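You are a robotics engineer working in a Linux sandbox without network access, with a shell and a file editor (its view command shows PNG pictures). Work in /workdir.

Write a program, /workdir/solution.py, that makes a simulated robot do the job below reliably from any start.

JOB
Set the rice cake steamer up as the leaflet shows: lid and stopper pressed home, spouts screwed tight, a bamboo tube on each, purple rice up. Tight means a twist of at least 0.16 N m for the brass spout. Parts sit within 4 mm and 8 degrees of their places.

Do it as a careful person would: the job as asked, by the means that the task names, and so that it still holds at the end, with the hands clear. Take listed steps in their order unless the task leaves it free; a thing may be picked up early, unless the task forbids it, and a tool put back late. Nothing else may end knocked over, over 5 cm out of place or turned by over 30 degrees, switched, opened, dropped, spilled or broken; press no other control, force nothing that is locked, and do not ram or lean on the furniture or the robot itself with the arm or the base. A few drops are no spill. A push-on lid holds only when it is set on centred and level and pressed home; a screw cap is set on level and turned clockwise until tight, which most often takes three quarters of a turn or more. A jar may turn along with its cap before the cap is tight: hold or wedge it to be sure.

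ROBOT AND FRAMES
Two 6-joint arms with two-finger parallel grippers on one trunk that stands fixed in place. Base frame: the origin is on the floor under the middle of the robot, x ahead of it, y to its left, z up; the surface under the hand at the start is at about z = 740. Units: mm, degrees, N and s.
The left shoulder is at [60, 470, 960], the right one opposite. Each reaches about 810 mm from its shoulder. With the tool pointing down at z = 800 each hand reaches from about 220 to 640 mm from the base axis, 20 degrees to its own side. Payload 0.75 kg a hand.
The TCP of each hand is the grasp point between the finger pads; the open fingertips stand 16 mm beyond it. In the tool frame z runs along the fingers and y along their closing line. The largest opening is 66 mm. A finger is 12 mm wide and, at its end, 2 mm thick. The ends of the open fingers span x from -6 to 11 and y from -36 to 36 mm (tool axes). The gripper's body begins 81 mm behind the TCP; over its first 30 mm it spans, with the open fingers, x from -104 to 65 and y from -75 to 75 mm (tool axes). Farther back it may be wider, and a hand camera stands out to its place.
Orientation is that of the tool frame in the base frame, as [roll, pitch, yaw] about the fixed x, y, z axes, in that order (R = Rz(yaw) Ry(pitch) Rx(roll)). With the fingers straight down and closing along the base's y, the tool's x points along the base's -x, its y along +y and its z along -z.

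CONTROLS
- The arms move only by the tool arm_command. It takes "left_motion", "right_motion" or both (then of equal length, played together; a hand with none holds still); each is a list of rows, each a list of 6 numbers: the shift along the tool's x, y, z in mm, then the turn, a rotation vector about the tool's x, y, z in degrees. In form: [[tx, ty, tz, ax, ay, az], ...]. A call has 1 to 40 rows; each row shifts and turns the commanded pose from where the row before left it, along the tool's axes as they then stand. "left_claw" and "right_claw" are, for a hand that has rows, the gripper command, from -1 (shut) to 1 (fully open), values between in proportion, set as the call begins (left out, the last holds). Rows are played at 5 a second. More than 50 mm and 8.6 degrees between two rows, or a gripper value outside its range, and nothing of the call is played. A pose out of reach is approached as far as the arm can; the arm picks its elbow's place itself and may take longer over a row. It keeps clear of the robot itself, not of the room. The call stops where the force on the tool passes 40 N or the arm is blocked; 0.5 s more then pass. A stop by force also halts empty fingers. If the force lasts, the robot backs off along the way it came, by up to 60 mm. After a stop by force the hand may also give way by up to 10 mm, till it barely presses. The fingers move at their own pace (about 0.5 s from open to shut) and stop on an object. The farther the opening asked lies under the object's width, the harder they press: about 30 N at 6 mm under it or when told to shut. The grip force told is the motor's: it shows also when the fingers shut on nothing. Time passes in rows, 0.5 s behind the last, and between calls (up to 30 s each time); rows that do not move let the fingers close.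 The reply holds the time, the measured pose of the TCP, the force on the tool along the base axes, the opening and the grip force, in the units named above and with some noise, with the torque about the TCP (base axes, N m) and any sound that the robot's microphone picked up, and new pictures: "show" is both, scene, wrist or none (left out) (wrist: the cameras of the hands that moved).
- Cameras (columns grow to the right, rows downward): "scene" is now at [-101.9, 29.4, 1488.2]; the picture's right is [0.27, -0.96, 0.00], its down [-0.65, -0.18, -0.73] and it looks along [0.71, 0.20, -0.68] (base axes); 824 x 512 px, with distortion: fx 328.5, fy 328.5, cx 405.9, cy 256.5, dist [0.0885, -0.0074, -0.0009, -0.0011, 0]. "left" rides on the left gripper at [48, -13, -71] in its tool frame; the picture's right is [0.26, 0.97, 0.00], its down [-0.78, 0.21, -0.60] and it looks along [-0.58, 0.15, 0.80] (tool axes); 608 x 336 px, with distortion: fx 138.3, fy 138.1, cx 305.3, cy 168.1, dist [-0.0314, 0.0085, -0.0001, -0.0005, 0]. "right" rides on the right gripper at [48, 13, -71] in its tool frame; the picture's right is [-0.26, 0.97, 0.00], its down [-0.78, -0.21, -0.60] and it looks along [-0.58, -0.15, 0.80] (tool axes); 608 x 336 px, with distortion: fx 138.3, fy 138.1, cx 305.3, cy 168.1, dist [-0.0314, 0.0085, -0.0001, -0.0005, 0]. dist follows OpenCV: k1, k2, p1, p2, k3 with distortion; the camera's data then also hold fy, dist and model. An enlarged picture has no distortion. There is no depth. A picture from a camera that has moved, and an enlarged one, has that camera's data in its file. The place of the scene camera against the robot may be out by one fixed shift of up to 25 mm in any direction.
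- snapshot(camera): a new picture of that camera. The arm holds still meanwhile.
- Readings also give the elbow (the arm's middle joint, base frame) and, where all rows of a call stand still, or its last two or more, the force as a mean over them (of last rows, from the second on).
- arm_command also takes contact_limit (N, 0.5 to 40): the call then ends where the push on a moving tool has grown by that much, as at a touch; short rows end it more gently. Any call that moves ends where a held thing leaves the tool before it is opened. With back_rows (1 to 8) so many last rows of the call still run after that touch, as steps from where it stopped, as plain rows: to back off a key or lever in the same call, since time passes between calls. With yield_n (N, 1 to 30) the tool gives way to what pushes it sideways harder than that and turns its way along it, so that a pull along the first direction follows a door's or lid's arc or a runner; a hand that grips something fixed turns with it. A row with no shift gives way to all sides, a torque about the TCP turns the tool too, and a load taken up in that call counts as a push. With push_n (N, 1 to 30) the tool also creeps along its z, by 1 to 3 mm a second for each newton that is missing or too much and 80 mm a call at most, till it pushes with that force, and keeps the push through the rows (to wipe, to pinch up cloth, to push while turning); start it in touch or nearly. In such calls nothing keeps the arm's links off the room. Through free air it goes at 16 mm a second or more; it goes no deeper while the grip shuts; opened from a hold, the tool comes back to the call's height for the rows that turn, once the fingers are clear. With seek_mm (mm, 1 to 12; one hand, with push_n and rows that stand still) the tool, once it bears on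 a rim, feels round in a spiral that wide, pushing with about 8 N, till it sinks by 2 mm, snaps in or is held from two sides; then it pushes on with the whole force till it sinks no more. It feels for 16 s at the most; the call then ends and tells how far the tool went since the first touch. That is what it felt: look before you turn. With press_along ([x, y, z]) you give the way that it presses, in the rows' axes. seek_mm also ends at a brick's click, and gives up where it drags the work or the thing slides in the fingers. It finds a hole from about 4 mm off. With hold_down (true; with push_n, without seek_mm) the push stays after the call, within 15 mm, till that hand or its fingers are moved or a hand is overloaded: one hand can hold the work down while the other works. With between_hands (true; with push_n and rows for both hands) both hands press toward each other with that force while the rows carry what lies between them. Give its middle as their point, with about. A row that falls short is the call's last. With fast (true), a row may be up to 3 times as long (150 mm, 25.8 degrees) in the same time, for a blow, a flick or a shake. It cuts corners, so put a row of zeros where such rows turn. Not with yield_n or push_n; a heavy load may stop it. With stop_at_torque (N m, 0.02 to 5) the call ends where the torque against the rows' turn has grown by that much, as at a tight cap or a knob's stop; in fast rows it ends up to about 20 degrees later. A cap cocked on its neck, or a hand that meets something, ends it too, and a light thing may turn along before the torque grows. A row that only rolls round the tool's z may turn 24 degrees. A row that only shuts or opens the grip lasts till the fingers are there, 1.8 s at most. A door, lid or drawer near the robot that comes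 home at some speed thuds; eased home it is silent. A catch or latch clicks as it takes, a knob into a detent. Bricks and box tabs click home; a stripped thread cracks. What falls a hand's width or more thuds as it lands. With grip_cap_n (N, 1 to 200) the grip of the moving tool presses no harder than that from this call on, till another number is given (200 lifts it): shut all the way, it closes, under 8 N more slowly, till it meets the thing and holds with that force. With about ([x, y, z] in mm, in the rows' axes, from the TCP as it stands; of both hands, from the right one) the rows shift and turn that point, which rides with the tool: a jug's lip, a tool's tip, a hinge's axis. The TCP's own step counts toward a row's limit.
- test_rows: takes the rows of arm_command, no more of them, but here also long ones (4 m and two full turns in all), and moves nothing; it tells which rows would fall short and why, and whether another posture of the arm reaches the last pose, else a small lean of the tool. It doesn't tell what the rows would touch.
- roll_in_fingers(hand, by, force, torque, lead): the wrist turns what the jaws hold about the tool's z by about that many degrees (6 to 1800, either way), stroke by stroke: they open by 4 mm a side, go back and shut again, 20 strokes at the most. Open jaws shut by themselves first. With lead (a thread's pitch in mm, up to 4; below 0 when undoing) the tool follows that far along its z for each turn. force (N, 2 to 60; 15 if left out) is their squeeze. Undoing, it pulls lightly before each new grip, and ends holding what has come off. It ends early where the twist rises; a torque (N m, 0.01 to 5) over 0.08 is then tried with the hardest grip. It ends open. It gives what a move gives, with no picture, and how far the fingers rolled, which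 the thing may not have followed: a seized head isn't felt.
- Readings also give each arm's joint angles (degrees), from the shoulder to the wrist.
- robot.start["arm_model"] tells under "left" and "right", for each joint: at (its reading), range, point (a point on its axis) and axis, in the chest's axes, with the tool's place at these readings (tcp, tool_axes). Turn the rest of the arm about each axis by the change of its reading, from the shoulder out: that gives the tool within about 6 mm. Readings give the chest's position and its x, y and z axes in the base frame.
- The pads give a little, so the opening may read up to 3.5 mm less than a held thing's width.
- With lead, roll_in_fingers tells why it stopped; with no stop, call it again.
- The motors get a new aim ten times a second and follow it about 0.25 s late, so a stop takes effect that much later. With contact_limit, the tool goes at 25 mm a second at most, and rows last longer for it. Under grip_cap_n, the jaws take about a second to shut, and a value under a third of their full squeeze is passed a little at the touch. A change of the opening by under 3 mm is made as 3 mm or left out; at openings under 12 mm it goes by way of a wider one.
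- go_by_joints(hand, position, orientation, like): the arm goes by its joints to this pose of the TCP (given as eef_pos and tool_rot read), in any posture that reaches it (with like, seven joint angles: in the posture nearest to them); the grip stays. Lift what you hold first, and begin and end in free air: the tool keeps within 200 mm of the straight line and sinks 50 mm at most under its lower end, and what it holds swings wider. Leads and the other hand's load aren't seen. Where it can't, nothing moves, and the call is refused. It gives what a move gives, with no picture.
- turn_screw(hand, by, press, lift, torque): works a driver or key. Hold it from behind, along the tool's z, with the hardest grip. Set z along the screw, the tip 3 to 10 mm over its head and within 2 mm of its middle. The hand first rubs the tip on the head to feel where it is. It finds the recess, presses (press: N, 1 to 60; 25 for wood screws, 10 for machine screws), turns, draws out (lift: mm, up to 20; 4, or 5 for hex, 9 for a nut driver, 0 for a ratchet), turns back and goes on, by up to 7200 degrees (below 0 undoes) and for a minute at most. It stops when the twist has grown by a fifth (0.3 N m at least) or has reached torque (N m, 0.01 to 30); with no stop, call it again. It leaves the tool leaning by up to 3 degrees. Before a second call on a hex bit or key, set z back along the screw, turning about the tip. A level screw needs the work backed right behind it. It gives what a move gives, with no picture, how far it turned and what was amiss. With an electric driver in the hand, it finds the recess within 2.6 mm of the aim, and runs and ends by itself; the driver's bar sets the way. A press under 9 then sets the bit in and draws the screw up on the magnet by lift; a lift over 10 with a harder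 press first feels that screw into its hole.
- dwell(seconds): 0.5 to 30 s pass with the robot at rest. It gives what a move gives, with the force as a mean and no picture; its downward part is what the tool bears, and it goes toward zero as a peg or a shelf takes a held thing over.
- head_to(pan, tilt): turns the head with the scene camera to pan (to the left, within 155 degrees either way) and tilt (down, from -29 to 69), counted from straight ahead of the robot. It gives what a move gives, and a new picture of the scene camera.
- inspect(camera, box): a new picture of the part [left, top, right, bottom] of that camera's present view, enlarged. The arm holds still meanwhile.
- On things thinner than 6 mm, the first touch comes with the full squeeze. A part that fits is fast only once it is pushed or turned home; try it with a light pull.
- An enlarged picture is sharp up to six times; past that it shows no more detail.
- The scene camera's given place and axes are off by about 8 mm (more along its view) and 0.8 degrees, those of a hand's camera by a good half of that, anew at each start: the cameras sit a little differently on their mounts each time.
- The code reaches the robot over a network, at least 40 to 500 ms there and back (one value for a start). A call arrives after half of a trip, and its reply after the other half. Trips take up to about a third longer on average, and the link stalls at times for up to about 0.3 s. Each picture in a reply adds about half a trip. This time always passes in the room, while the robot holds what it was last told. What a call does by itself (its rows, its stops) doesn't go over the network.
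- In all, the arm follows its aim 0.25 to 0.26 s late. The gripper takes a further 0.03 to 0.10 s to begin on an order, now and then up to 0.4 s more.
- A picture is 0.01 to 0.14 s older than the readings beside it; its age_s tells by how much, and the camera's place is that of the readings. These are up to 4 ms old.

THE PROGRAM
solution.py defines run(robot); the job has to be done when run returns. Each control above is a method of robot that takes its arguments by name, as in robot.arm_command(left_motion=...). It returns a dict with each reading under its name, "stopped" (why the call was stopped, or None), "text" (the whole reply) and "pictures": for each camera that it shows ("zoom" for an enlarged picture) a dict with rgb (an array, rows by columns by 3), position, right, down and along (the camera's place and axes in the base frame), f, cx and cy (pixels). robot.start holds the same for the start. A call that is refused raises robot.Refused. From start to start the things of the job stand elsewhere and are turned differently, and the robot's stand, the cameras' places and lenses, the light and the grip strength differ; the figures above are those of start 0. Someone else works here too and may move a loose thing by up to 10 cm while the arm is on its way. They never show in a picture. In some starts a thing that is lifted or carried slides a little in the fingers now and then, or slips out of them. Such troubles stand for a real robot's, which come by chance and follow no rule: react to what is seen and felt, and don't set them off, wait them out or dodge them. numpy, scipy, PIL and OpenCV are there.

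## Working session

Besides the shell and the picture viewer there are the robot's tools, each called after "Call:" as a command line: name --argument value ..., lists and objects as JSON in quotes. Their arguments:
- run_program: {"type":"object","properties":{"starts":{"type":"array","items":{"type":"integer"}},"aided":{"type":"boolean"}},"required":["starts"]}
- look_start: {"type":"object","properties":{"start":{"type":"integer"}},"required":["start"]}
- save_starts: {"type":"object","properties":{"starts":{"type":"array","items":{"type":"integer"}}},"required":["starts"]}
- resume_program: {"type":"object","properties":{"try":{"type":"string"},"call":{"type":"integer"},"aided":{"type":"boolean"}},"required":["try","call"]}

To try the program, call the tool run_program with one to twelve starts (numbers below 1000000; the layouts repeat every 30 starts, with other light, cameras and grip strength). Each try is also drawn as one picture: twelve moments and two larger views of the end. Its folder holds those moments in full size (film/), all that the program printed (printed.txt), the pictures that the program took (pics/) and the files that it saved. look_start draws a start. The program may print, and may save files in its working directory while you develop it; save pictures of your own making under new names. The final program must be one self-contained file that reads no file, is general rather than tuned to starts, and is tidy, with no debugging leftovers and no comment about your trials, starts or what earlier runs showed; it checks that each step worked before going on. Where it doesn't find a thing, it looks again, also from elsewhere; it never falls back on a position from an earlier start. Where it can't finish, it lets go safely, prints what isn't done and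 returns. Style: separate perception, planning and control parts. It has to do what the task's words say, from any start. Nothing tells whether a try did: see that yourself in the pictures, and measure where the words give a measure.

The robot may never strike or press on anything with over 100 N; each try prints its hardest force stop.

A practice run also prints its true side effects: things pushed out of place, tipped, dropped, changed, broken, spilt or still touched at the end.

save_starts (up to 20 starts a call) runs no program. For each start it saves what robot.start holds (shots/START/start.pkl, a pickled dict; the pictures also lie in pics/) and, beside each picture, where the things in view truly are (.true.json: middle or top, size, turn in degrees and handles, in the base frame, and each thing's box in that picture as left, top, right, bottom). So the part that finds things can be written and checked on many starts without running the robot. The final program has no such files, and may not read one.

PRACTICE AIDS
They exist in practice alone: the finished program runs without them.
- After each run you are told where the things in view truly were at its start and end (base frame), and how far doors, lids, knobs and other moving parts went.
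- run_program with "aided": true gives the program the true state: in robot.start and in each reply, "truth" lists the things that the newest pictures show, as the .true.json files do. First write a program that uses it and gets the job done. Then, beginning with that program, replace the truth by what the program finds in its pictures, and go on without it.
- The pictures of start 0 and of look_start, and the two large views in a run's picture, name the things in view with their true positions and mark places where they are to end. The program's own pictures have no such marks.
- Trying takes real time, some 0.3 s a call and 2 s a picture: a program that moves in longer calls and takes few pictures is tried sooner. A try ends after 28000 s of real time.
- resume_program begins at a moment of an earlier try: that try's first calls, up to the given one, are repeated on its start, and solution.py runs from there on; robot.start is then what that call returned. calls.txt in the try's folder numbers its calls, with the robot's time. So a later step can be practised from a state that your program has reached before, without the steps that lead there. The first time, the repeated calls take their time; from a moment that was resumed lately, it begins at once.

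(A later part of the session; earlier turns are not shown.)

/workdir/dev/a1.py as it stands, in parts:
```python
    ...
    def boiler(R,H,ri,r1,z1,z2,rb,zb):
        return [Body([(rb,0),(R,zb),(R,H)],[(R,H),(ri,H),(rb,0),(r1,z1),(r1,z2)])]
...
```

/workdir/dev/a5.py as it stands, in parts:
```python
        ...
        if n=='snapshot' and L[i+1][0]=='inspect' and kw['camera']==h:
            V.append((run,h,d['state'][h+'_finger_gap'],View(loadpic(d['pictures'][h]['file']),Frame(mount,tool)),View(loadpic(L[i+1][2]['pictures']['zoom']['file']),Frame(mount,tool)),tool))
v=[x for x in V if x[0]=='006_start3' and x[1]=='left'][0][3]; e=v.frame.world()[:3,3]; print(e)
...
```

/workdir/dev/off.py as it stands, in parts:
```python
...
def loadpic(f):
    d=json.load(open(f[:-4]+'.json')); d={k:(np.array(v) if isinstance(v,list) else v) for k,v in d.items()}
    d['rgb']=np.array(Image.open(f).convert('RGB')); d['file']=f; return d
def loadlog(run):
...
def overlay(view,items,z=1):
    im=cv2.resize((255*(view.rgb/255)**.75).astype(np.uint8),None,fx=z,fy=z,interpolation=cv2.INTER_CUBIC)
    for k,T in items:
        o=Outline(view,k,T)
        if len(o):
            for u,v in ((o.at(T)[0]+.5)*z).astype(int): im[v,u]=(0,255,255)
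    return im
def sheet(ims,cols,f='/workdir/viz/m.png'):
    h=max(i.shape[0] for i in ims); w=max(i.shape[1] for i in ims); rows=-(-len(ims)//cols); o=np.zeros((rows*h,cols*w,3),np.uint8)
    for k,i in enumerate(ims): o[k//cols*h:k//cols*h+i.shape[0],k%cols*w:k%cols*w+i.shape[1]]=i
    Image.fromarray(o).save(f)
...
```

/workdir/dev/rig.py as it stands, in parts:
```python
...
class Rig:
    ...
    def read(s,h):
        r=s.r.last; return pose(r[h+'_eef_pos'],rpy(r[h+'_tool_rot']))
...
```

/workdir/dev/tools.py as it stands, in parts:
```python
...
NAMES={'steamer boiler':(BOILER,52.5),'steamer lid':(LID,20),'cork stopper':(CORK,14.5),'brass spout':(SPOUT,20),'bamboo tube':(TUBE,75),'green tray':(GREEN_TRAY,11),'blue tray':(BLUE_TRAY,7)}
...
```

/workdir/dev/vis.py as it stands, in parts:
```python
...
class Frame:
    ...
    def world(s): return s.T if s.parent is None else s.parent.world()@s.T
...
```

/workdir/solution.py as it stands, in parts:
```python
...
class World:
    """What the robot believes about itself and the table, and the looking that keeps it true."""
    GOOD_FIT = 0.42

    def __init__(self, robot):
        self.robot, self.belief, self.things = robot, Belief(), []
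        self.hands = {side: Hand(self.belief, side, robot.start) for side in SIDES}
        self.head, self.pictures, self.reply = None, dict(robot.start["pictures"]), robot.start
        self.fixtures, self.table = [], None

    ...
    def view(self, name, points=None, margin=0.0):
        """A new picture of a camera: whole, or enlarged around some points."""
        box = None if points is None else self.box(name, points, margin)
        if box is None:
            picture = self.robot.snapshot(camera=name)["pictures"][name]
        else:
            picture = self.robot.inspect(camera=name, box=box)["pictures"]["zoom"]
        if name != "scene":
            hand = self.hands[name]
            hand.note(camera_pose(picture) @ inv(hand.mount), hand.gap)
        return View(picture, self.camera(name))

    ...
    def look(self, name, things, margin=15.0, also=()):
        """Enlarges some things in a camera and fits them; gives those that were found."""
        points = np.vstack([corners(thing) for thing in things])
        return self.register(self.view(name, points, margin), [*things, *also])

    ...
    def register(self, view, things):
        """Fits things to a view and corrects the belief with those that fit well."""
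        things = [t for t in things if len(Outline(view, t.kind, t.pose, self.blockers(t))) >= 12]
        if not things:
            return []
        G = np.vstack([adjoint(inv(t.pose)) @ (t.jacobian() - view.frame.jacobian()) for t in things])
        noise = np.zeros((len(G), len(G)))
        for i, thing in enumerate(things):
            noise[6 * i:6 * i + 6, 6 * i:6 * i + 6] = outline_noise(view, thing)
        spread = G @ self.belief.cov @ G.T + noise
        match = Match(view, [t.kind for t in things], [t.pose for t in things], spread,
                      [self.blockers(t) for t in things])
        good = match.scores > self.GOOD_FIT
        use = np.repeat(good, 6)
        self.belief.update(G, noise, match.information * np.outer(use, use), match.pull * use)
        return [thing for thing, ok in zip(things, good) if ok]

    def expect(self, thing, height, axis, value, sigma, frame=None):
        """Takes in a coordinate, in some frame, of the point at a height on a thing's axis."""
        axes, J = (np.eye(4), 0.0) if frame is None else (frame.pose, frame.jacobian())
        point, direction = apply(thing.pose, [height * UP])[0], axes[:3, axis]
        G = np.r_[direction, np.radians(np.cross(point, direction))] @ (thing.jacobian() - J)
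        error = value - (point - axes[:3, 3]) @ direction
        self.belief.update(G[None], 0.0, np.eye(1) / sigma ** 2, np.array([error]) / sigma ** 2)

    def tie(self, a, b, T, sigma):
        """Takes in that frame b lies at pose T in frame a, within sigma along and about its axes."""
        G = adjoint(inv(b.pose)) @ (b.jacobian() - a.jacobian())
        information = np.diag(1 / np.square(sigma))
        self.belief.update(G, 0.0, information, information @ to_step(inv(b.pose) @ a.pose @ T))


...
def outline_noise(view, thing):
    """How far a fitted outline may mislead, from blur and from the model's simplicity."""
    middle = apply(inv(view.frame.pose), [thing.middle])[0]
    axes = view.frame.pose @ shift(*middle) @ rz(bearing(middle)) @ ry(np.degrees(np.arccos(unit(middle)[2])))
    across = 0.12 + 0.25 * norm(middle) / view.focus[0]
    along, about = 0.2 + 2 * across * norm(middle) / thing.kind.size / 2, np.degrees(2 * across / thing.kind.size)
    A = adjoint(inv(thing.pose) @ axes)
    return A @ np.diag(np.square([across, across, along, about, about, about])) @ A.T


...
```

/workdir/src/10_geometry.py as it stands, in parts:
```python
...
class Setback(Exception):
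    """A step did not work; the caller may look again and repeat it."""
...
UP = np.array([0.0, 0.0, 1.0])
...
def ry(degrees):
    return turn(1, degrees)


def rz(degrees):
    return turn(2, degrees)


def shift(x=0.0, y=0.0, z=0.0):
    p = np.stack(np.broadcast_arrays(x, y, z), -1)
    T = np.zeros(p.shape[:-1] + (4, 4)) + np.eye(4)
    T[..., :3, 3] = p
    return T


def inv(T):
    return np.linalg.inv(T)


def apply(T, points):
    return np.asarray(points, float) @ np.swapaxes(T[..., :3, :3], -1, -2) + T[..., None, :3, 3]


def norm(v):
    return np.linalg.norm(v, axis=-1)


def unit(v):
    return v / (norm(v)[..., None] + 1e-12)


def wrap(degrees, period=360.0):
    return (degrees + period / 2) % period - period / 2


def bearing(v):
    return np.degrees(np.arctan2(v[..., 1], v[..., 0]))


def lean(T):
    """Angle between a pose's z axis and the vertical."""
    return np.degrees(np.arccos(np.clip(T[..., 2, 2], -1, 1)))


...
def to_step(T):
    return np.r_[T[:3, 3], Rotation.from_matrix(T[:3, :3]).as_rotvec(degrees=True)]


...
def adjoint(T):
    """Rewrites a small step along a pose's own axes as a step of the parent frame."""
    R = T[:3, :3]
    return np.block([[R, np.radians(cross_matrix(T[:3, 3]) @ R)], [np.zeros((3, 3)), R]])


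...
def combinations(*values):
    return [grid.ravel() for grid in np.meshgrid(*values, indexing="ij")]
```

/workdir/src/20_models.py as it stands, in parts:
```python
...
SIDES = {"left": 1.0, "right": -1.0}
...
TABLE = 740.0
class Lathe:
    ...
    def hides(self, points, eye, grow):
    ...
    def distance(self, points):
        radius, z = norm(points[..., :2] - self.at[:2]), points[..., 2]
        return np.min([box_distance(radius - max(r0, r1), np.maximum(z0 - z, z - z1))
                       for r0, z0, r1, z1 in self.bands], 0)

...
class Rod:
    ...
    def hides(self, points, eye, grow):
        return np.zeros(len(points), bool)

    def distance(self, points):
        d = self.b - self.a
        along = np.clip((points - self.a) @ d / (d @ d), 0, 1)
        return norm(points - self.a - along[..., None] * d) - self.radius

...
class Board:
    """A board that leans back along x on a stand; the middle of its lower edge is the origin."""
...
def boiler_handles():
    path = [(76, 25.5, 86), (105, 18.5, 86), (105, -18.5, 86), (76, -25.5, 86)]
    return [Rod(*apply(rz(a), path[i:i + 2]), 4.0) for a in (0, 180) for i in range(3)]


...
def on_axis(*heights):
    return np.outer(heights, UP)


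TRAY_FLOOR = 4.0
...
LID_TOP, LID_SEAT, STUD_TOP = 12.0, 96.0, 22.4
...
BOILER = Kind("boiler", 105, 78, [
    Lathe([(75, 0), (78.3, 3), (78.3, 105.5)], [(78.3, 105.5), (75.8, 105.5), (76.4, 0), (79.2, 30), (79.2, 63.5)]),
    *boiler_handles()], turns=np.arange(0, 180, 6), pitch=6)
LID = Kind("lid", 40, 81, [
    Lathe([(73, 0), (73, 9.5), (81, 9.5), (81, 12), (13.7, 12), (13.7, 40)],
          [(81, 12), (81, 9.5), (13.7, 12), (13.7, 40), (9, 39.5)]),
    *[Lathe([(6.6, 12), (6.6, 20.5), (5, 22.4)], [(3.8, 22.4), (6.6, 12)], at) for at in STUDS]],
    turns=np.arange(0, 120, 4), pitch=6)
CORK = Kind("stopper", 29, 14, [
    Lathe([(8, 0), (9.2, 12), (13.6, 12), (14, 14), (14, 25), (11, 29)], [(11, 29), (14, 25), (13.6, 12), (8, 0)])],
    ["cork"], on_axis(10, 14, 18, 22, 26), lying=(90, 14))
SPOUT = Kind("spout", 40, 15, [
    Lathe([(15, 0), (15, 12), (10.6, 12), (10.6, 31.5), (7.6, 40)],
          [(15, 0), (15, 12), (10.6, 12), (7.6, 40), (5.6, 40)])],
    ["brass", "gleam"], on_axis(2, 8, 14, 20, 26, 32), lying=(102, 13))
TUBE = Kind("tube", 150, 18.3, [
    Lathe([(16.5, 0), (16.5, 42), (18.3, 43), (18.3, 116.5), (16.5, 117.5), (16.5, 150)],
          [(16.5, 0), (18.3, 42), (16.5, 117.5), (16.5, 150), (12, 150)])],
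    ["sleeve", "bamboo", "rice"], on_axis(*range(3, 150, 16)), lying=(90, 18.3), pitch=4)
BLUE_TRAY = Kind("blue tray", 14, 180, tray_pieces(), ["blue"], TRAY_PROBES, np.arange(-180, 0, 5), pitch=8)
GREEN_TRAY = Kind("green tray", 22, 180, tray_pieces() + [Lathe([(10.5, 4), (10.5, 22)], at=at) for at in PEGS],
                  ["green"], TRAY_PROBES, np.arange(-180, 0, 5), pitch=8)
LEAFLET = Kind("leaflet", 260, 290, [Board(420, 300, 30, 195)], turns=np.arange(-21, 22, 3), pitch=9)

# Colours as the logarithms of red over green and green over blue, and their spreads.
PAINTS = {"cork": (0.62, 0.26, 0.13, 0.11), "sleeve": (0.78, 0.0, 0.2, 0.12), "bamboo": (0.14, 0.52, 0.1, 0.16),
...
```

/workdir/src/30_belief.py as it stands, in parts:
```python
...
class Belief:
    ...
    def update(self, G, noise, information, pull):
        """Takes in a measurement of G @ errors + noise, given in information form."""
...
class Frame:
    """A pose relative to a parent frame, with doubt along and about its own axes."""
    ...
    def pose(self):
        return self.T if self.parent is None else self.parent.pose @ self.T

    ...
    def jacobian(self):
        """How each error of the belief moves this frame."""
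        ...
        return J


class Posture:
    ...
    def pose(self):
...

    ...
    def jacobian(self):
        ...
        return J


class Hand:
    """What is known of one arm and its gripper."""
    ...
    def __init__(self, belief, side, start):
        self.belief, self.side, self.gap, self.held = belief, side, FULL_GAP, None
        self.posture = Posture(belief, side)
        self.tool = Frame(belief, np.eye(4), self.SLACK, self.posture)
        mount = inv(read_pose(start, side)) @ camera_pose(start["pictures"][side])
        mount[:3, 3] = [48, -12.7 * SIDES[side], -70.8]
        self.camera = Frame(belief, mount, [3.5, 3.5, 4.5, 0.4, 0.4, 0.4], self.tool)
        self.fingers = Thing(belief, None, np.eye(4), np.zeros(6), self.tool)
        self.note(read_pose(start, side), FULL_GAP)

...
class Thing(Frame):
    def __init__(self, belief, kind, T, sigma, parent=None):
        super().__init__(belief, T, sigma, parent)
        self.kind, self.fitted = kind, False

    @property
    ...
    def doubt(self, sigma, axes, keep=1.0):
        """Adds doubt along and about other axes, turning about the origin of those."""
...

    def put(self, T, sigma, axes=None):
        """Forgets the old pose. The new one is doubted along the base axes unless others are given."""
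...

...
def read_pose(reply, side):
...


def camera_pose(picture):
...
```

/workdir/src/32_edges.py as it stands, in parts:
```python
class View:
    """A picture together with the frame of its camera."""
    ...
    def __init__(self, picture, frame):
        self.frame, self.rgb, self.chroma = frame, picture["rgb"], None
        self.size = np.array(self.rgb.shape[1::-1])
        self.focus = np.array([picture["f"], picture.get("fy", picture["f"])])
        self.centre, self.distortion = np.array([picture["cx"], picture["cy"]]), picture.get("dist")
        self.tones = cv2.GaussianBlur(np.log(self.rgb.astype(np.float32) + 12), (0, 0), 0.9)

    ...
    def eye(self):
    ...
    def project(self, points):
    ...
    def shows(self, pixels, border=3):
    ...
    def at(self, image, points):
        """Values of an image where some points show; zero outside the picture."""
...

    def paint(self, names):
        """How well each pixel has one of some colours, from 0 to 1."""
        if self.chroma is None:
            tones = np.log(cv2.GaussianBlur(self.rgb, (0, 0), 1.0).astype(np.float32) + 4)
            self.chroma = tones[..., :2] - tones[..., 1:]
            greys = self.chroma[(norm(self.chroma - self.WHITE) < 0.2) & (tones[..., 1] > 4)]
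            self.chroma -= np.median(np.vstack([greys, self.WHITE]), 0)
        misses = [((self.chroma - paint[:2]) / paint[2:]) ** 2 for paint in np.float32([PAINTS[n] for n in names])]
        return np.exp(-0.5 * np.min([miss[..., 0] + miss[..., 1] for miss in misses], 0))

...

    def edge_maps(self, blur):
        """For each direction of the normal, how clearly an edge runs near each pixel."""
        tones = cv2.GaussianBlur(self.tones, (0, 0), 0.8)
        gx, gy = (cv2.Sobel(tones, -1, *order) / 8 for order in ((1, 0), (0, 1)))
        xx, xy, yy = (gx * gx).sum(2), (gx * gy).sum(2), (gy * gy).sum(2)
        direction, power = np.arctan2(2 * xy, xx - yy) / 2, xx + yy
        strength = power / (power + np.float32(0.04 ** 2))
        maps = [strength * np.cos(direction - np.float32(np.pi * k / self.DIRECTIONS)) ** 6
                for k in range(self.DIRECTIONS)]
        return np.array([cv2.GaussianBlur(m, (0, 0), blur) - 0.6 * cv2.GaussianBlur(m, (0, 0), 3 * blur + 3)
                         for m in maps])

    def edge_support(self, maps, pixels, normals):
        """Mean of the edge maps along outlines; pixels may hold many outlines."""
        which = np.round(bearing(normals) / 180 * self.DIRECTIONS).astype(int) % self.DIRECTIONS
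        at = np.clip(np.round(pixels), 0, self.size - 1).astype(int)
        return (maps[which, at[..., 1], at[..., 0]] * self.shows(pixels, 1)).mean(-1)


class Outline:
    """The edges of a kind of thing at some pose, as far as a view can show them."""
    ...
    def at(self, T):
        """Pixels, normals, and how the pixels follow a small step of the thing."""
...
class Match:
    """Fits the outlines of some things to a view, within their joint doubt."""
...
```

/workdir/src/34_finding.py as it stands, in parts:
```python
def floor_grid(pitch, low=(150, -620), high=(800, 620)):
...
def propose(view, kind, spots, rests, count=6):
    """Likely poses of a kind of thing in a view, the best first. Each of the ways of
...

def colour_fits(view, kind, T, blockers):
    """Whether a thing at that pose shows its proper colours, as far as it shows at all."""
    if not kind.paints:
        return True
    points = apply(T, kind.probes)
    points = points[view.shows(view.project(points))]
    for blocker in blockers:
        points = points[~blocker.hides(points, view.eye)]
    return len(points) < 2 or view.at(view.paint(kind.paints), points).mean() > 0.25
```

View /workdir/viz/m.png

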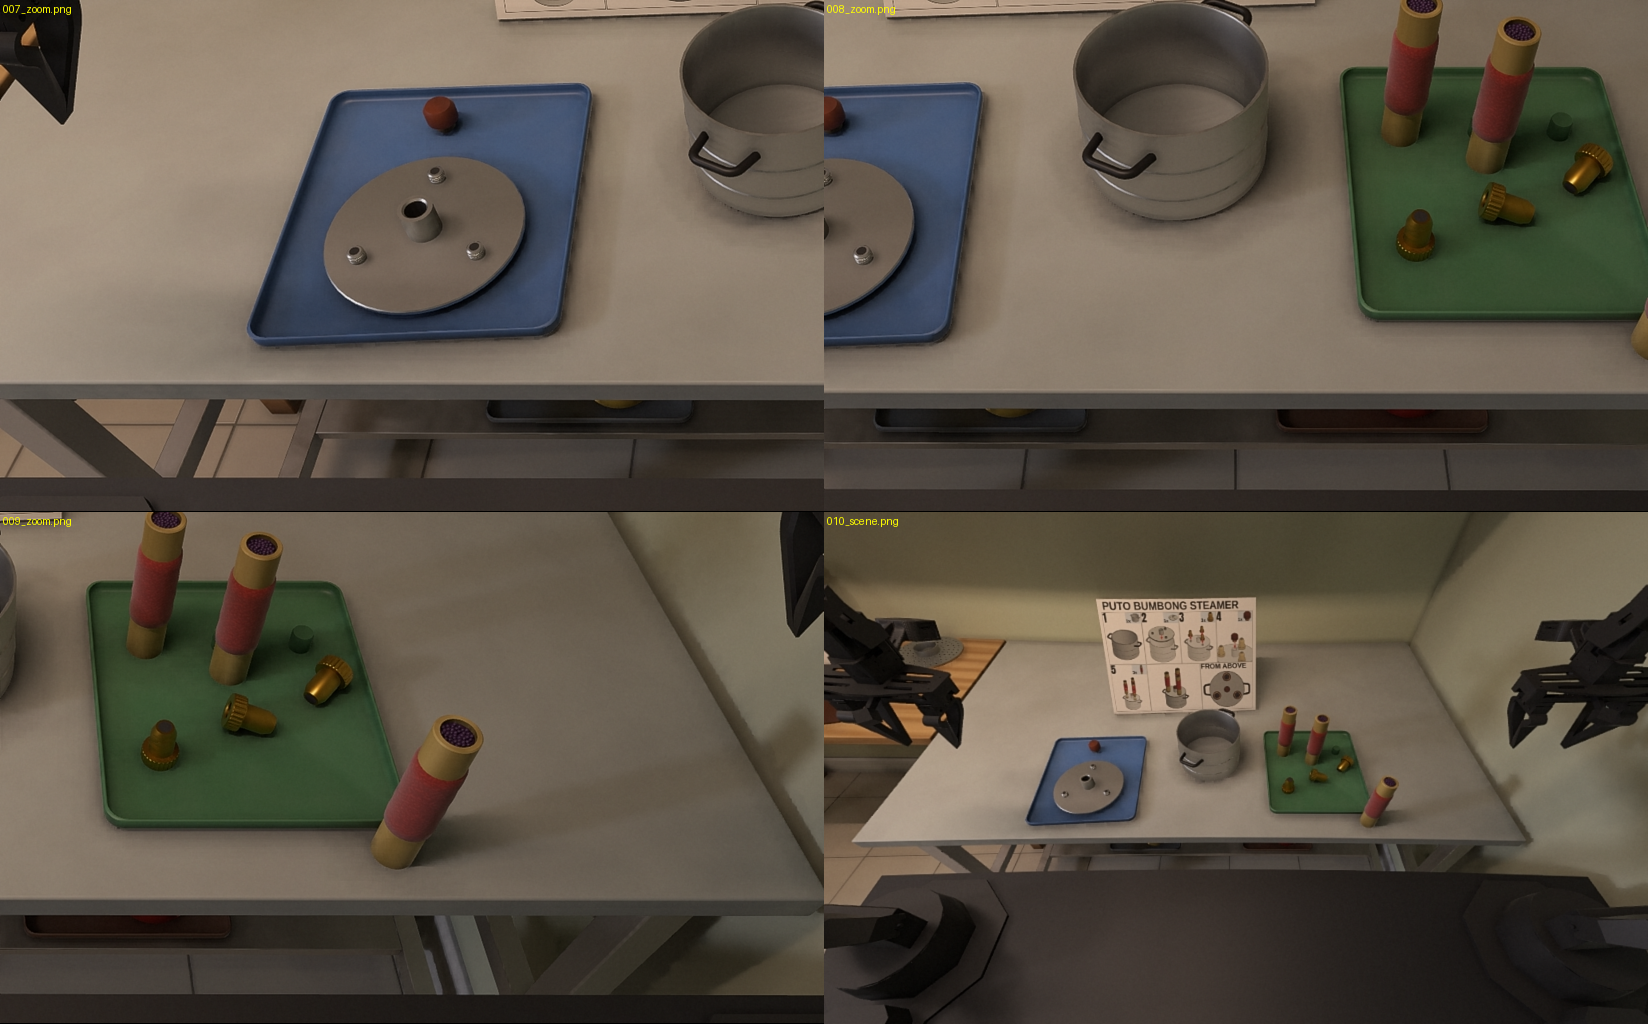

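```bash
cd /workdir; timeout 400 python3 -m cProfile -o /tmp/p.prof dev/d1.py 31; python3 - <<'E'
import pstats
pstats.Stats('/tmp/p.prof').sort_stats('cumtime').print_stats(28)
E
```

```text
31 off [  3. -10.   1.] 12 boi 0/-4 tub 4 tub 5 tub 7 lid 6/0 sto 6 spo 3 spo 5 spo 6 blu 8/0 gre 9/0 [ 3.1  4.   3.9  4.4  3.5  0.5 16.6 13.3  3.4]
Tue Dec 29 00:30:58 2026    /tmp/p.prof

         4046417 function calls (4018126 primitive calls) in 54.185 seconds

   Ordered by: cumulative time
   List reduced from 2579 to 28 due to restriction <28>

   ncalls  tottime  percall  cumtime  percall filename:lineno(function)
    408/1    0.032    0.000   54.193   54.193 {built-in method builtins.exec}
        1    0.005    0.005   54.193   54.193 dev/d1.py:1(<module>)
        8    0.015    0.002   49.777    6.222 <string>:112(find)
      120    0.008    0.000   41.578    0.346 <string>:116(__init__)
      117    0.001    0.000   41.374    0.354 dev/d1.py:9(trial)
      117    0.006    0.000   41.374    0.354 <string>:127(trial)
      122   26.592    0.218   38.333    0.314 <string>:65(edge_maps)
      120    0.375    0.003   37.315    0.311 <string>:142(search)
       10    0.354    0.035    9.978    0.998 <string>:7(propose)
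     2082    6.482    0.003    6.482    0.003 {GaussianBlur}
     1819    0.150    0.000    5.114    0.003 <string>:87(__init__)
   149163    4.696    0.000    4.696    0.000 {method 'reduce' of 'numpy.ufunc' objects}
    67817    0.051    0.000    3.444    0.000 {method 'sum' of 'numpy.ndarray' objects}
      600    0.007    0.000    2.879    0.005 <string>:130(trace)
     1265    0.533    0.000    2.406    0.002 <string>:77(edge_support)
     6269    1.212    0.000    2.029    0.000 <string>:130(hides)
     2504    0.305    0.000    1.696    0.001 <string>:115(outline)
     2688    0.034    0.000    1.411    0.001 <string>:180(hides)
   160854    1.374    0.000    1.378    0.000 {built-in method numpy.array}
      600    0.218    0.000    1.355    0.002 <string>:164(refine)
    10957    1.233    0.000    1.336    0.000 <string>:17(lens)
     3349    0.461    0.000    1.322    0.000 <string>:31(shows)
        5    0.100    0.020    1.069    0.214 <string>:35(colour_scores)
     1203    0.005    0.000    1.056    0.001 <string>:28(project)
      366    0.489    0.001    0.885    0.002 <string>:68(<genexpr>)
     1930    0.138    0.000    0.880    0.000 <string>:101(at)
```

```bash
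cd /workdir; grep -v match runs/018_start9/debug.txt | cut -c1-230 | sed -e 's/steamer//' | awk 'NR<14 || NR>20' | head -70
```

```text
    reply: taken
[204 338s]  press [ 0  0 -3] l [340.8  95.4 884.2] err [0.2 0.1 0. ] [-0.1 -0.   0. ] F [ 1.4 -2.6  7.2] T [ 0.01 -0.1   0.06] gap 19.4 33.1
[210 360s] back l [337.9  97.  882.8]  F [ 0.  -1.5  0.1] T [0.01 0.02 0.  ] gap 29.1 0.0
[216 365s] trimmed l [335.6  95.3 883.1]  F [ 1.5 -1.7  0.7] T [ 0.09  0.04 -0.02] gap 29.1 0.1
[218 367s]    vs spout true [331.0, 97.0, 870.0] y-84 t0 err [ 4.3 -0.8  1.8] lean 0.3
[218 367s] CHECKPOINT stroke
[219 369s]  press [ 0  0 -3] l [336.2  96.3 883.2] err [-0.   0.1 -0. ] [-0.  -0.  -0.2] F [ 1.9 -2.9  3.3] T [-0.05 -0.16  0.03] gap 19.5 32.7
[220 371s] turn q5 -155.2 lag 0.17 l [335.6  95.6 883.2]  F [-0.4 -1.5  3.9] T [-0.02 -0.13  0.07] gap 19.5 33.1
[221 371s]    vs spout true [331.0, 97.0, 870.0] y-94 t0 err [ 4.3 -0.8  1.8] lean 0.3 | lid true [386.0, 100.0, 857.0] y93 t0 err [ 4.   0.2 -1.3] lean 0.2
[222 373s] turn q5 -145.2 lag 0.22 l [334.8  95.3 883. ]  F [-0.7 -2.   4.1] T [-0.06 -0.15  0.04] gap 19.5 33.3
[223 373s]    vs spout true [331.0, 97.0, 870.0] y-104 t0 err [ 4.3 -0.8  1.8] lean 0.3 | lid true [386.0, 100.0, 857.0] y93 t0 err [ 4.   0.2 -1.3] lean 0.2
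[224 374s] turn q5 -135.2 lag 0.22 l [334.1  94.7 882.8]  F [-1.9 -0.2  3.8] T [-0.04 -0.26  0.05] gap 19.5 33.3
[225 374s]    vs spout true [331.0, 97.0, 870.0] y-114 t0 err [ 4.3 -0.8  1.8] lean 0.3 | lid true [386.0, 100.0, 857.0] y93 t0 err [ 4.   0.2 -1.3] lean 0.2
[233 382s]    vs spout true [331.0, 97.0, 869.0] y-154 t0 err [ 4.3 -0.8  2.8] lean 0.3 | lid true [386.0, 100.0, 857.0] y93 t0 err [ 4.   0.2 -1.3] lean 0.2
[234 384s] turn q5 -85.9 lag 0.92 l [330.3  94.9 882.6]  F [-4.   2.7  7.5] T [ 0.03 -0.1   0.2 ] gap 19.4 33.0
[235 384s]    vs spout true [331.0, 97.0, 869.0] y-164 t0 err [ 4.3 -0.8  2.8] lean 0.3 | lid true [386.0, 100.0, 857.0] y93 t0 err [ 4.   0.2 -1.3] lean 0.2
[236 386s] turn q5 -76.1 lag 1.13 l [329.3  94.8 882.6]  F [-6.   3.9  9.4] T [ 0.   -0.01  0.25] gap 19.4 33.2
[237 386s]    vs spout true [331.0, 97.0, 869.0] y-169 t0 err [ 4.3 -0.8  2.8] lean 0.3 | lid true [386.0, 99.0, 857.0] y93 t0 err [ 4.   1.2 -1.3] lean 0.2
[238 388s] turn q5 -65.5 lag 0.49 l [328.8  94.8 882.5]  F [-6.3  3.1  8.8] T [0.05 0.01 0.19] gap 18.9 32.9
[239 388s]    vs spout true [332.0, 96.0, 869.0] y-176 t0 err [3.3 0.2 2.8] lean 0.3 | lid true [387.0, 99.0, 857.0] y93 t0 err [ 3.   1.2 -1.3] lean 0.2
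[240 390s] turn q5 -55.5 lag 0.53 l [327.8  94.5 882.4]  F [-7.1  4.8  5.5] T [-0.03 -0.03  0.12] gap 17.8 33.0
[241 390s]    vs spout true [333.0, 95.0, 869.0] y-176 t0 err [2.3 1.2 2.8] lean 0.3 | lid true [388.0, 98.0, 857.0] y93 t0 err [ 2.   2.2 -1.3] lean 0.2
[242 391s] turn q5 -45.2 lag 0.21 l [327.2  94.5 882.3]  F [-7.4  5.8  5.5] T [-0.05 -0.01  0.14] gap 17.0 33.2
[243 391s]    vs spout true [335.0, 94.0, 869.0] y-176 t0 err [0.3 2.2 2.8] lean 0.3 | lid true [390.0, 97.0, 857.0] y93 t0 err [-0.   3.2 -1.3] lean 0.2
[244 393s] turn q5 -35.6 lag 0.64 l [325.5  94.  882.1]  F [-7.6  3.8  5. ] T [-0.05 -0.06  0.16] gap 11.4 32.7
[245 393s]    vs spout true [339.0, 90.0, 869.0] y-174 t0 err [-3.7  6.2  2.8] lean 0.3 | lid true [393.0, 94.0, 857.0] y94 t0 err [-3.   6.2 -1.3] lean 0.2
[246 395s]    reply: stopped in row 4 (left hand): the held thing left the tool; the commanded pose is now the measured one
[246 395s] turn q5 -27.7 lag 0.08 l [324.7  94.8 882.6]  F [-1.7  1.5 -0.3] T [-0.09 -0.05 -0.02] gap 0.0 24.5
[247 395s]    vs spout true [341.0, 87.0, 869.0] y-173 t0 err [-5.7  9.2  2.8] lean 0.3 | lid true [396.0, 92.0, 857.0] y95 t0 err [-6.   8.2 -1.3] lean 0.2
[247 395s] stopped stopped in row 4 (left hand): the held thing left the tool; the commanded pose is now the measured one
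[249 396s]    vs spout true [341.0, 87.0, 869.0] y-173 t0 err [-5.7  9.2  2.8] lean 0.3 | lid true [396.0, 92.0, 857.0] y95 t0 err [-6.   8.2 -1.3] lean 0.2
```

```bash
cd /workdir; python3 - <<'E'
import re
p='src/32_edges.py'; s=open(p).read()
old=s[s.index('    def edge_maps(self, blur):'):s.index('    def edge_support(')]
new='''    def edge_maps(self, blur):
        """For each direction of the normal, how clearly an edge runs near each pixel."""
        level = round(np.log(blur) / np.log(1.4))
        if self.maps[0] != level:
            tones = cv2.GaussianBlur(self.tones, (0, 0), 0.8)
            gx, gy = (cv2.Sobel(tones, -1, *order) / 8 for order in ((1, 0), (0, 1)))
            xx, xy, yy = (np.einsum("ijk,ijk->ij", a, b) for a, b in ((gx, gx), (gx, gy), (gy, gy)))
            strength, size = (xx + yy) / (xx + yy + 0.04 ** 2), 2 * np.hypot(2 * xy, xx - yy) + 1e-12
            blur, wide, maps = 1.4 ** level, int(7 * 1.4 ** level + 7) | 1, []
            for angle in np.linspace(0, 2 * np.pi, self.DIRECTIONS, endpoint=False, dtype=np.float32):
                agreement = 0.5 + ((xx - yy) * np.cos(angle) + 2 * xy * np.sin(angle)) / size
                near = cv2.GaussianBlur(strength * agreement * agreement * agreement, (0, 0), blur)
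                maps.append(near - 0.6 * cv2.blur(cv2.blur(near, (wide, wide)), (wide, wide)))
            self.maps = level, np.array(maps)
        return self.maps[1]

'''
s=s.replace(old,new)
s=s.replace('self.frame, self.rgb, self.chroma = frame, picture["rgb"], None','self.frame, self.rgb, self.chroma, self.maps = frame, picture["rgb"], None, (None, None)')
s=s.replace('''    def paint(self, names):
        """How well each pixel has one of some colours, from 0 to 1."""
''','''    def paint(self, names):
        """How well each pixel has one of some colours, from 0 to 1."""
''')
open(p,'w').write(s)

p='src/30_belief.py'; s=open(p).read()
s=s.replace('''        self.kind, self.fitted = kind, False
''','''        self.kind, self.fitted, self.lost = kind, False, False

    @property
    def chain(self):
        """The thing and those that it rides on."""
        return [self] + (self.parent.chain if isinstance(self.parent, Thing) else [])
''')
open(p,'w').write(s)
E
cat > src/36_world.py <<'E'


class World:
    """What the robot believes about itself and the table, and the looking that keeps it true."""
    GOOD_FIT = 0.42

    def __init__(self, robot):
        self.robot, self.belief, self.known, self.sounds = robot, Belief(), [], []
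        self.hands = {side: Hand(self.belief, side, robot.start) for side in SIDES}
        self.head, self.pictures, self.reply = None, dict(robot.start["pictures"]), robot.start

    def note(self, reply):
        self.reply = reply
        self.sounds += [reply["heard"]] if reply.get("heard") else []
        for side, hand in self.hands.items():
            hand.note(read_pose(reply, side), reply[side + "_finger_gap"])
        return reply

    @property
    def things(self):
        return [thing for thing in self.known if not any(link.lost for link in thing.chain)]

    def all(self, *kinds):
        return [thing for thing in self.things if thing.kind in kinds]

    def one(self, kind):
        if not self.all(kind):
            raise Setback(f"the {kind.name} is not to be seen")
        return self.all(kind)[0]

    def group(self, thing):
        """A thing and all that rides on it."""
        return [other for other in self.things if thing in other.chain]

    def add(self, kind, T, sigma):
        """A thing that is newly found, or found again."""
        thing = next((thing for thing in self.known if thing.lost and thing.kind is kind), None)
        if thing is None:
            thing = Thing(self.belief, kind, T, np.zeros(6))
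            self.known.append(thing)
        thing.put(T, sigma)
        thing.lost = thing.fitted = False
        return thing

    def floor(self, spots):
        """The points of the table, a tray or the lid that lie at some places."""
        points = np.c_[spots, np.full(len(spots), TABLE)]
        for tray in self.all(BLUE_TRAY, GREEN_TRAY):
            inside = np.all(np.abs(apply(inv(tray.pose), points)[:, :2]) < [117, 132], 1)
            points[inside, 2] = TABLE + TRAY_FLOOR
        for lid in self.all(LID):
            if lean(lid.pose) < 5:
                points[norm(spots - lid.middle[:2]) < LID.radius, 2] = lid.pose[2, 3] + LID_TOP
        return points

    def aim_head(self):
        reply = self.note(self.robot.head_to(pan=0, tilt=50))
        self.pictures["scene"] = reply["pictures"]["scene"]
        self.head = Frame(self.belief, camera_pose(self.pictures["scene"]), [13, 13, 16, 0.7, 0.7, 0.7])

    def camera(self, name):
        return self.head if name == "scene" else self.hands[name].camera

    def view(self, name, points=None, margin=0.0):
        """A new picture of a camera: whole, or enlarged around some points."""
        box = None if points is None else self.box(name, points, margin)
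        if box is None:
            return View(self.robot.snapshot(camera=name)["pictures"][name], self.camera(name))
        return View(self.robot.inspect(camera=name, box=box)["pictures"]["zoom"], self.camera(name))

    def box(self, name, points, margin):
        whole = View(self.pictures[name], self.camera(name))
        pixels = whole.project(points)
        pad = margin * whole.focus[0] / norm(points - whole.eye).min()
        low, high = np.maximum(pixels.min(0) - pad, 0), np.minimum(pixels.max(0) + pad, whole.size)
        share = max(*((high - low) / whole.size), 1 / 6 if name == "scene" else 1 / 4)
        if share > 0.75 or np.any(high <= low):
            return None
        corner = np.clip((low + high - share * whole.size) / 2, 0, (1 - share) * whole.size)
        return [float(v) for v in np.round([*corner, *(corner + share * whole.size - 0.1)], 1)]

    def view_of(self, name, things, margin=15.0):
        return self.view(name, np.vstack([corners(thing.kind, thing.pose) for thing in things]), margin)

    def look(self, name, things, margin=15.0, also=()):
        """Enlarges some things in a camera and fits them; gives those that were found."""
        return self.register(self.view_of(name, things, margin), [*things, *also])

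    def blockers(self, thing=None):
        others = [other for other in self.things if other is not thing and other.kind not in FLAT]
        return others + [hand for hand in self.hands.values() if thing is not hand.fingers]

    def shown(self, view, thing):
        """The share of a thing's outline that a view should show."""
        outline = Outline(view, thing.kind, thing.pose, self.blockers(thing))
        return outline.share if len(outline) >= 12 else 0.0

    def relation(self, view, things):
        """How the belief's errors move some things in a view, and the noise of fitting them there."""
        G = np.vstack([adjoint(inv(t.pose)) @ (t.jacobian() - view.frame.jacobian()) for t in things])
        return G, block_diag(*[outline_noise(view, t.kind, t.pose) for t in things])

    def register(self, view, things):
        """Fits things to a view and corrects the belief with those that fit well."""
        things = [thing for thing in dict.fromkeys(things) if self.shown(view, thing) > 0.1]
        if not things:
            return []
        G, noise = self.relation(view, things)
        match = Match(view, [t.kind for t in things], [t.pose for t in things], G @ self.belief.cov @ G.T + noise,
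                      [self.blockers(t) for t in things])
        good = [score > self.GOOD_FIT and colour_fits(view, t.kind, match.pose(i), self.blockers(t))
                for i, (t, score) in enumerate(zip(things, match.scores))]
        use = np.repeat(good, 6)
        self.belief.update(G, noise, match.information * np.outer(use, use), match.pull * use)
        return [thing for thing, ok in zip(things, good) if ok]

    def expect(self, thing, height, axis, value, sigma, frame=None):
        """Takes in a coordinate, in some frame, of the point at a height on a thing's axis."""
        axes, J = (np.eye(4), 0.0) if frame is None else (frame.pose, frame.jacobian())
        point, direction = apply(thing.pose, [height * UP])[0], axes[:3, axis]
        G = np.r_[direction, np.radians(np.cross(point, direction))] @ (thing.jacobian() - J)
        error = value - (point - axes[:3, 3]) @ direction
        self.belief.update(G[None], 0.0, np.eye(1) / sigma ** 2, np.array([error]) / sigma ** 2)

    def tie(self, a, b, T, sigma):
        """Takes in that frame b lies at pose T in frame a, within sigma along and about its axes."""
        G = adjoint(inv(b.pose)) @ (b.jacobian() - a.jacobian())
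        information = np.diag(1 / np.square(sigma))
        self.belief.update(G, 0.0, information, information @ to_step(inv(b.pose) @ a.pose @ T))


def corners(kind, T):
    r = kind.radius * 0.9
    return apply(T, np.array(combinations([-r, r], [-r, r], [0, kind.height])).T)


def colour_fits(view, kind, T, blockers):
    """Whether a thing at that pose shows its proper colours, as far as it shows at all."""
    if not kind.paints:
        return True
    points = apply(T, kind.probes)
    points = points[view.shows(view.project(points))]
    for blocker in blockers:
        points = points[~blocker.hides(points, view.eye)]
    return len(points) < 2 or view.at(view.paint(kind.paints), points).mean() > 0.25


def outline_noise(view, kind, T):
    """How far a fitted outline may mislead, from blur and from the model's simplicity."""
    middle = apply(inv(view.frame.pose) @ T, on_axis(kind.height / 2))[0]
    axes = view.frame.pose @ shift(*middle) @ rz(bearing(middle)) @ ry(np.degrees(np.arccos(unit(middle)[2])))
    across = 0.12 + 0.25 * norm(middle) / view.focus[0]
    along, about = 0.2 + 2 * across * norm(middle) / kind.size / 2, np.degrees(2 * across / kind.size)
    A = adjoint(inv(T) @ axes)
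    return A @ np.diag(np.square([across, across, along, about, about, about])) @ A.T
E
python3 - <<'E'
s=open('/workdir/src/34_finding.py').read()
s=s[:s.index('\n\ndef colour_fits')]
s+='''

def evidence(match):
    """How much speaks for a fit: its edges and, on a tube, the rice at the upper end."""
    kind, view = match.kinds[0], match.view
    rice = view.at(view.paint(["rice"]), apply(match.pose(0), on_axis(149)))[0] if kind is TUBE else 0.0
    return (match.scores[0] - 0.3) * match.outlines[0].share + 0.15 * rice


def rest_doubt(kind, T, sideways):
    """Doubt, along and about the base axes, of a thing that rests on a floor."""
    if kind is LID:
        return [sideways, sideways, 2, 2, 2, 3]
    if kind.lying is None:
        return [sideways, sideways, 0.5, 0.3, 0.3, 3]
    return [sideways, sideways, 1, 1.5, 1.5, 3] if abs(T[2, 2]) > 0.99 else [sideways, sideways, 2, 4, 4, 7]


class Surveyor:
    """Finds the things that are not known yet, or are no longer where they were."""
    CENSUS = {BLUE_TRAY: 1, GREEN_TRAY: 1, BOILER: 1, LID: 1, LEAFLET: 1, TUBE: 3, SPOUT: 3, CORK: 1}
    SURE_FIT, CLEAR_FIT = 0.55, 0.7

    def __init__(self, world):
        self.world = world

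    def missing(self, kind):
        return self.CENSUS[kind] - sum(thing.kind is kind and not thing.lost for thing in self.world.known)

    def survey(self):
        """Checks what is known against the scene camera, and searches its view for the rest."""
        tiles = [self.world.view("scene", np.array(combinations([250, 850], [y - 220, y + 220], [TABLE])).T)
                 for y in (330, 0, -330)]
        for thing in self.world.things:
            if thing.parent is None:
                self.verify(max(tiles, key=lambda view: self.world.shown(view, thing)), thing)
        large = [kind for kind in (BLUE_TRAY, GREEN_TRAY, BOILER, LID, LEAFLET) if self.missing(kind)]
        whole = self.world.view("scene") if large else None
        for kind in large:
            self.find_large(whole, kind)
        self.find_small(tiles)

    def verify(self, view, thing):
        """Gives up a thing, or what stands loose on it, if it should show and does not."""
        thing.doubt([3, 3, 0, 0, 0, 2], shift(*thing.middle))
        group = self.world.group(thing)
        expected = [other for other in group if self.world.shown(view, other) > 0.4]
        found = self.world.register(view, group)
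        if thing in expected and thing not in found:
            thing.lost = True
            return
        for other in expected:
            other.lost = other not in found and (other.kind is TUBE or not other.fitted)

    def find_large(self, whole, kind):
        """Finds a large thing roughly in the whole picture, then exactly in an enlarged one."""
        grid = floor_grid(kind.pitch)
        spots, rests = np.c_[grid, np.full(len(grid), TABLE)], kind.rests()
        if kind is LID:
            over = [spots[norm(grid - boiler.middle[:2]) < 60] + 102 * UP for boiler in self.world.all(BOILER)]
            spots = np.vstack([self.world.floor(grid), *over])
        if kind is LEAFLET:
            spots = spots[spots[:, 0] > max([400] + [boiler.middle[0] for boiler in self.world.all(BOILER)])]
        rough = propose(whole, kind, spots, rests[:1] if kind in (BOILER, LID) else rests)
        for T in [T for T in rough if self.vacant(kind, T)][:3]:
            view = self.world.view("scene", corners(kind, T), 30)
            grid = floor_grid(kind.pitch / 2, T[:2, 3] - 12, T[:2, 3] + 13)
            former = [thing.pose for thing in self.world.known if thing.kind is kind]
            for thing in self.find([view], kind, np.c_[grid, np.full(len(grid), T[2, 3])], rests):
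                if kind is BOILER:
                    self.turn_to_handles(view, thing, bearing(former[0][:3, 0]) if former else 0.0)
                return

    def turn_to_handles(self, view, boiler, former):
        """The boiler's heading is the one that puts its handles on the darkest pixels."""
        bars = np.vstack([np.linspace(rod.a, rod.b, 8) for rod in boiler_handles()])
        headings = former + np.arange(-90.0, 90.0)
        points = apply(shift(*boiler.pose[:3, 3]) @ rz(headings), bars)
        tones = view.at(view.tones.mean(2), points)
        shown = ~boiler.hides(points.reshape(-1, 3), view.eye).reshape(tones.shape) & (tones > 0)
        darkness = ((np.median(tones) - tones) * shown).sum(1)
        boiler.put(shift(*boiler.pose[:3, 3]) @ rz(headings[darkness.argmax()]), rest_doubt(BOILER, boiler.pose, 20))
        self.world.register(view, self.world.group(boiler))

    def find_small(self, views, reach=2000.0):
        """Searches the floor, so far from the camera, for the tubes, spouts and stopper that are missing."""
        for kind in (TUBE, SPOUT, CORK):
            spots = self.world.floor(floor_grid(kind.pitch))
            spots = spots[norm(spots - views[0].eye) < reach]
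            for rests in ([] if kind is SPOUT else [kind.rests()[:2]]) + [kind.rests()]:
                if self.missing(kind):
                    self.find(views, kind, spots, rests)

    def find(self, views, kind, spots, rests):
        """Adds the things of a kind that fit surely; those that fit clearly go first, as they may hide others."""
        guesses = [(view, T) for view in views for T in propose(view, kind, spots, rests, 3 + 4 * self.missing(kind))]
        found = []
        for least in (self.CLEAR_FIT, self.SURE_FIT) if kind.lying else (World.GOOD_FIT,):
            trials = [self.trial(view, kind, T) for view, T in guesses if self.missing(kind) and self.vacant(kind, T)]
            for match in sorted(trials, key=evidence, reverse=True):
                if self.missing(kind) and match.scores[0] > least and evidence(match) > 0.08 \\
                        and self.vacant(kind, match.pose(0)) \\
                        and colour_fits(match.view, kind, match.pose(0), self.world.blockers()):
                    found.append(self.world.add(kind, match.poses[0], rest_doubt(kind, match.poses[0], 50)))
                    self.world.belief.update(*self.world.relation(match.view, found[-1:]), match.information, match.pull)
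        return found

    def trial(self, view, kind, T):
        middle = apply(T, on_axis(kind.height / 2))[0]
        A = adjoint(inv(T) @ shift(*middle))
        farther = A[:, :3] @ (middle - view.eye) * 0.02
        spread = A @ np.diag(np.square(rest_doubt(kind, T, 0.7 * kind.pitch))) @ A.T + np.outer(farther, farther)
        return Match(view, [kind], [T], spread + outline_noise(view, kind, T), [self.world.blockers()])

    def vacant(self, kind, T):
        """Whether a thing could be at a pose without passing through the known ones."""
        core = apply(T, on_axis(*np.linspace(0.45, 0.9, 5) * kind.height))
        solids = [thing for thing in self.world.things if thing.kind not in FLAT]
        return kind in FLAT or all(thing.distance(core).min() > 6 for thing in solids)
'''
open('/workdir/src/38_survey.py','w').write(s)
import os; os.remove('/workdir/src/34_finding.py')
p='/workdir/src/20_models.py'; s=open(p).read()
s=s.replace('''Board(420, 300, 30, 195)], turns=np.arange(-21, 22, 3), pitch=9)
''','''Board(420, 300, 30, 195)], turns=np.arange(-21, 22, 3), pitch=9)
FLAT = (BLUE_TRAY, GREEN_TRAY)
''')
s=s.replace('*boiler_handles()], turns=np.arange(0, 180, 6), pitch=6)','*boiler_handles()], turns=np.arange(0, 180, 30), pitch=6)')
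open(p,'w').write(s)
E
cat > dev/d1.py <<'E'
exec(open('/workdir/dev/off.py').read())
import time
V='-v' in sys.argv
_trial=Surveyor.trial
def trial(s,view,kind,T):
    m=_trial(s,view,kind,T)
    if V and kind.name[:3] in sys.argv: print('    trial',kind.name,T[:3,3],round(lean(T)),round(bearing(T[:3,2] if lean(T)>5 else T[:3,0])),'score %.2f share %.2f ev %.2f'%(m.scores[0],m.outlines[0].share,evidence(m)),colour_fits(view,kind,m.pose(0),s.world.blockers()))
    return m
Surveyor.trial=trial
def mk(L):
    w=World.__new__(World); w.belief=Belief(); w.known=[]; w.hands={}
    pics=[loadpic(p['file']) for n,kw,d in L if n in('inspect','snapshot') for p in d['pictures'].values()]
    w.head=Frame(w.belief,camera_pose(pics[-1]),[13,13,16,.7,.7,.7]); views=[View(p,w.head) for p in pics]
    def view(name,points=None,margin=0):
        if points is None or np.ptp(points[:,1])>480: return views[-1]
        return max(views[:3],key=lambda v:-abs(v.project(points.mean(0)[None])[0,0]-412))
    w.view=view
    return w,views
ims=[]; out={}
for st in [a for a in sys.argv[1:] if a.isdigit()]:
    L=loadlog(f'013_start{st}'); truth=L[-1][2]['truth']; w,views=mk(L); whole=views[-1]; t0=time.process_time()
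    Surveyor(w).survey(); tt=time.process_time()-t0
    off=w.one(BOILER).middle-[o for o in truth if o['name']=='steamer boiler'][0]['centre']
    o_=[]
    for o in truth:
        if o['name'] not in NAMES: continue
        c=w.all(NAMES[o['name']][0]); t=min(c,key=lambda t:norm(t.middle-off-o['centre'])) if c else None
        if t is None or norm(t.middle-off-o['centre'])>15: o_.append(f"MISSING {o['name']} {o['centre']}"); continue
        per={BOILER:180,LID:120,BLUE_TRAY:180,GREEN_TRAY:360}.get(t.kind)
        o_.append(f"{t.kind.name[:3]} {norm(t.middle-off-o['centre']):.0f}"+(f"/{wrap(bearing(t.pose[:3,0])-o['yaw'],per):.0f}" if per else '')+(' TILT' if abs(lean(t.pose)-o['tilt'])>8 else ''))
    print(st,'off',off.round(),len(w.things),' '.join(o_),'%.0fs'%tt,flush=True)
    pickle.dump([(t.kind.name,shift(*-off*[1,1,0])@t.pose) for t in w.things],open(f'/workdir/viz/found{st}.pkl','wb'))
    ims.append(cv2.resize(overlay(views[2],[(t.kind,t.pose) for t in w.things]),None,fx=.66,fy=.66,interpolation=cv2.INTER_AREA)); ims.append(overlay(whole,[(t.kind,t.pose) for t in w.things])[20:358,140:684])
sheet(ims,4 if len(ims)>4 else 2)
E
export OMP_NUM_THREADS=1; (timeout 500 python3 dev/d1.py 31 62 94 125 157 188 > /tmp/a.txt 2>&1 &) ; timeout 500 python3 dev/d1.py 222 253 284 315 347 378; sleep 5; cat /tmp/a.txt
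```

```text
222 off [11.  1.  1.] 11 boi 0/0 tub 10 tub 8 tub 12 lid 4/-0 sto 3 spo 7 MISSING brass spout [468.0, -296.0, 757.0] spo 10 blu 5/0 MISSING green tray [496.0, -286.0, 751.0] 15s
253 off [ 7. -1.  1.] 12 boi 0/-0 tub 3 tub 3 tub 5 lid 2/-0 sto 2 spo 3 spo 4 spo 4 blu 5/-0 gre 7/-0 17s
284 off [3. 1. 1.] 12 boi 0/2 tub 7 tub 10 tub 11 lid 12/2 sto 12 spo 6 spo 10 spo 7 blu 11/2 gre 9/2 16s
315 off [ 6. 12.  1.] 12 boi 0/1 tub 4 MISSING bamboo tube [510.0, -318.0, 819.0] tub 4 lid 4/1 sto 5 spo 4 spo 4 spo 4 gre 10/1 blu 7/1 16s
347 off [20. -6.  1.] 12 boi 0/-0 tub 5 tub 4 tub 8 lid 3/-0 sto 3 spo 4 spo 7 spo 6 blu 7/-0 gre 8/-0 15s
378 off [8. 1. 1.] 12 boi 0/0 tub 7 tub 10 tub 13 lid 6/1 sto 6 spo 6 spo 9 spo 7 blu 6/1 gre 14/1 16s
31 off [ 4. -9.  1.] 12 boi 0/1 tub 2 tub 3 tub 5 lid 3/-0 sto 4 spo 2 spo 3 spo 3 blu 6/0 gre 5/0 16s
62 off [ -4. -18.   1.] 12 boi 0/-0 tub 3 tub 6 tub 5 lid 4/-0 sto 5 spo 3 spo 6 spo 5 blu 7/-1 gre 5/-1 17s
94 off [  8. -12.   1.] 12 boi 0/-0 tub 5 tub 6 tub 6 lid 3/-0 sto 4 spo 4 spo 5 spo 4 blu 6/0 gre 9/-0 14s
125 off [ 6. -1.  1.] 12 boi 0/0 tub 2 tub 3 tub 3 lid 4/0 sto 5 spo 2 spo 3 spo 3 blu 10/-0 gre 5/-0 14s
157 off [ 14. -17.   1.] 12 boi 0/-1 tub 5 tub 7 tub 11 lid 8/-1 sto 8 spo 5 spo 8 spo 8 blu 11/-1 gre 7/-2 16s
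188 off [3. 8. 1.] 12 boi 0/-0 tub 2 tub 3 tub 4 lid 1/-0 sto 2 spo 3 spo 4 spo 3 blu 3/0 gre 5/-0 16s
```

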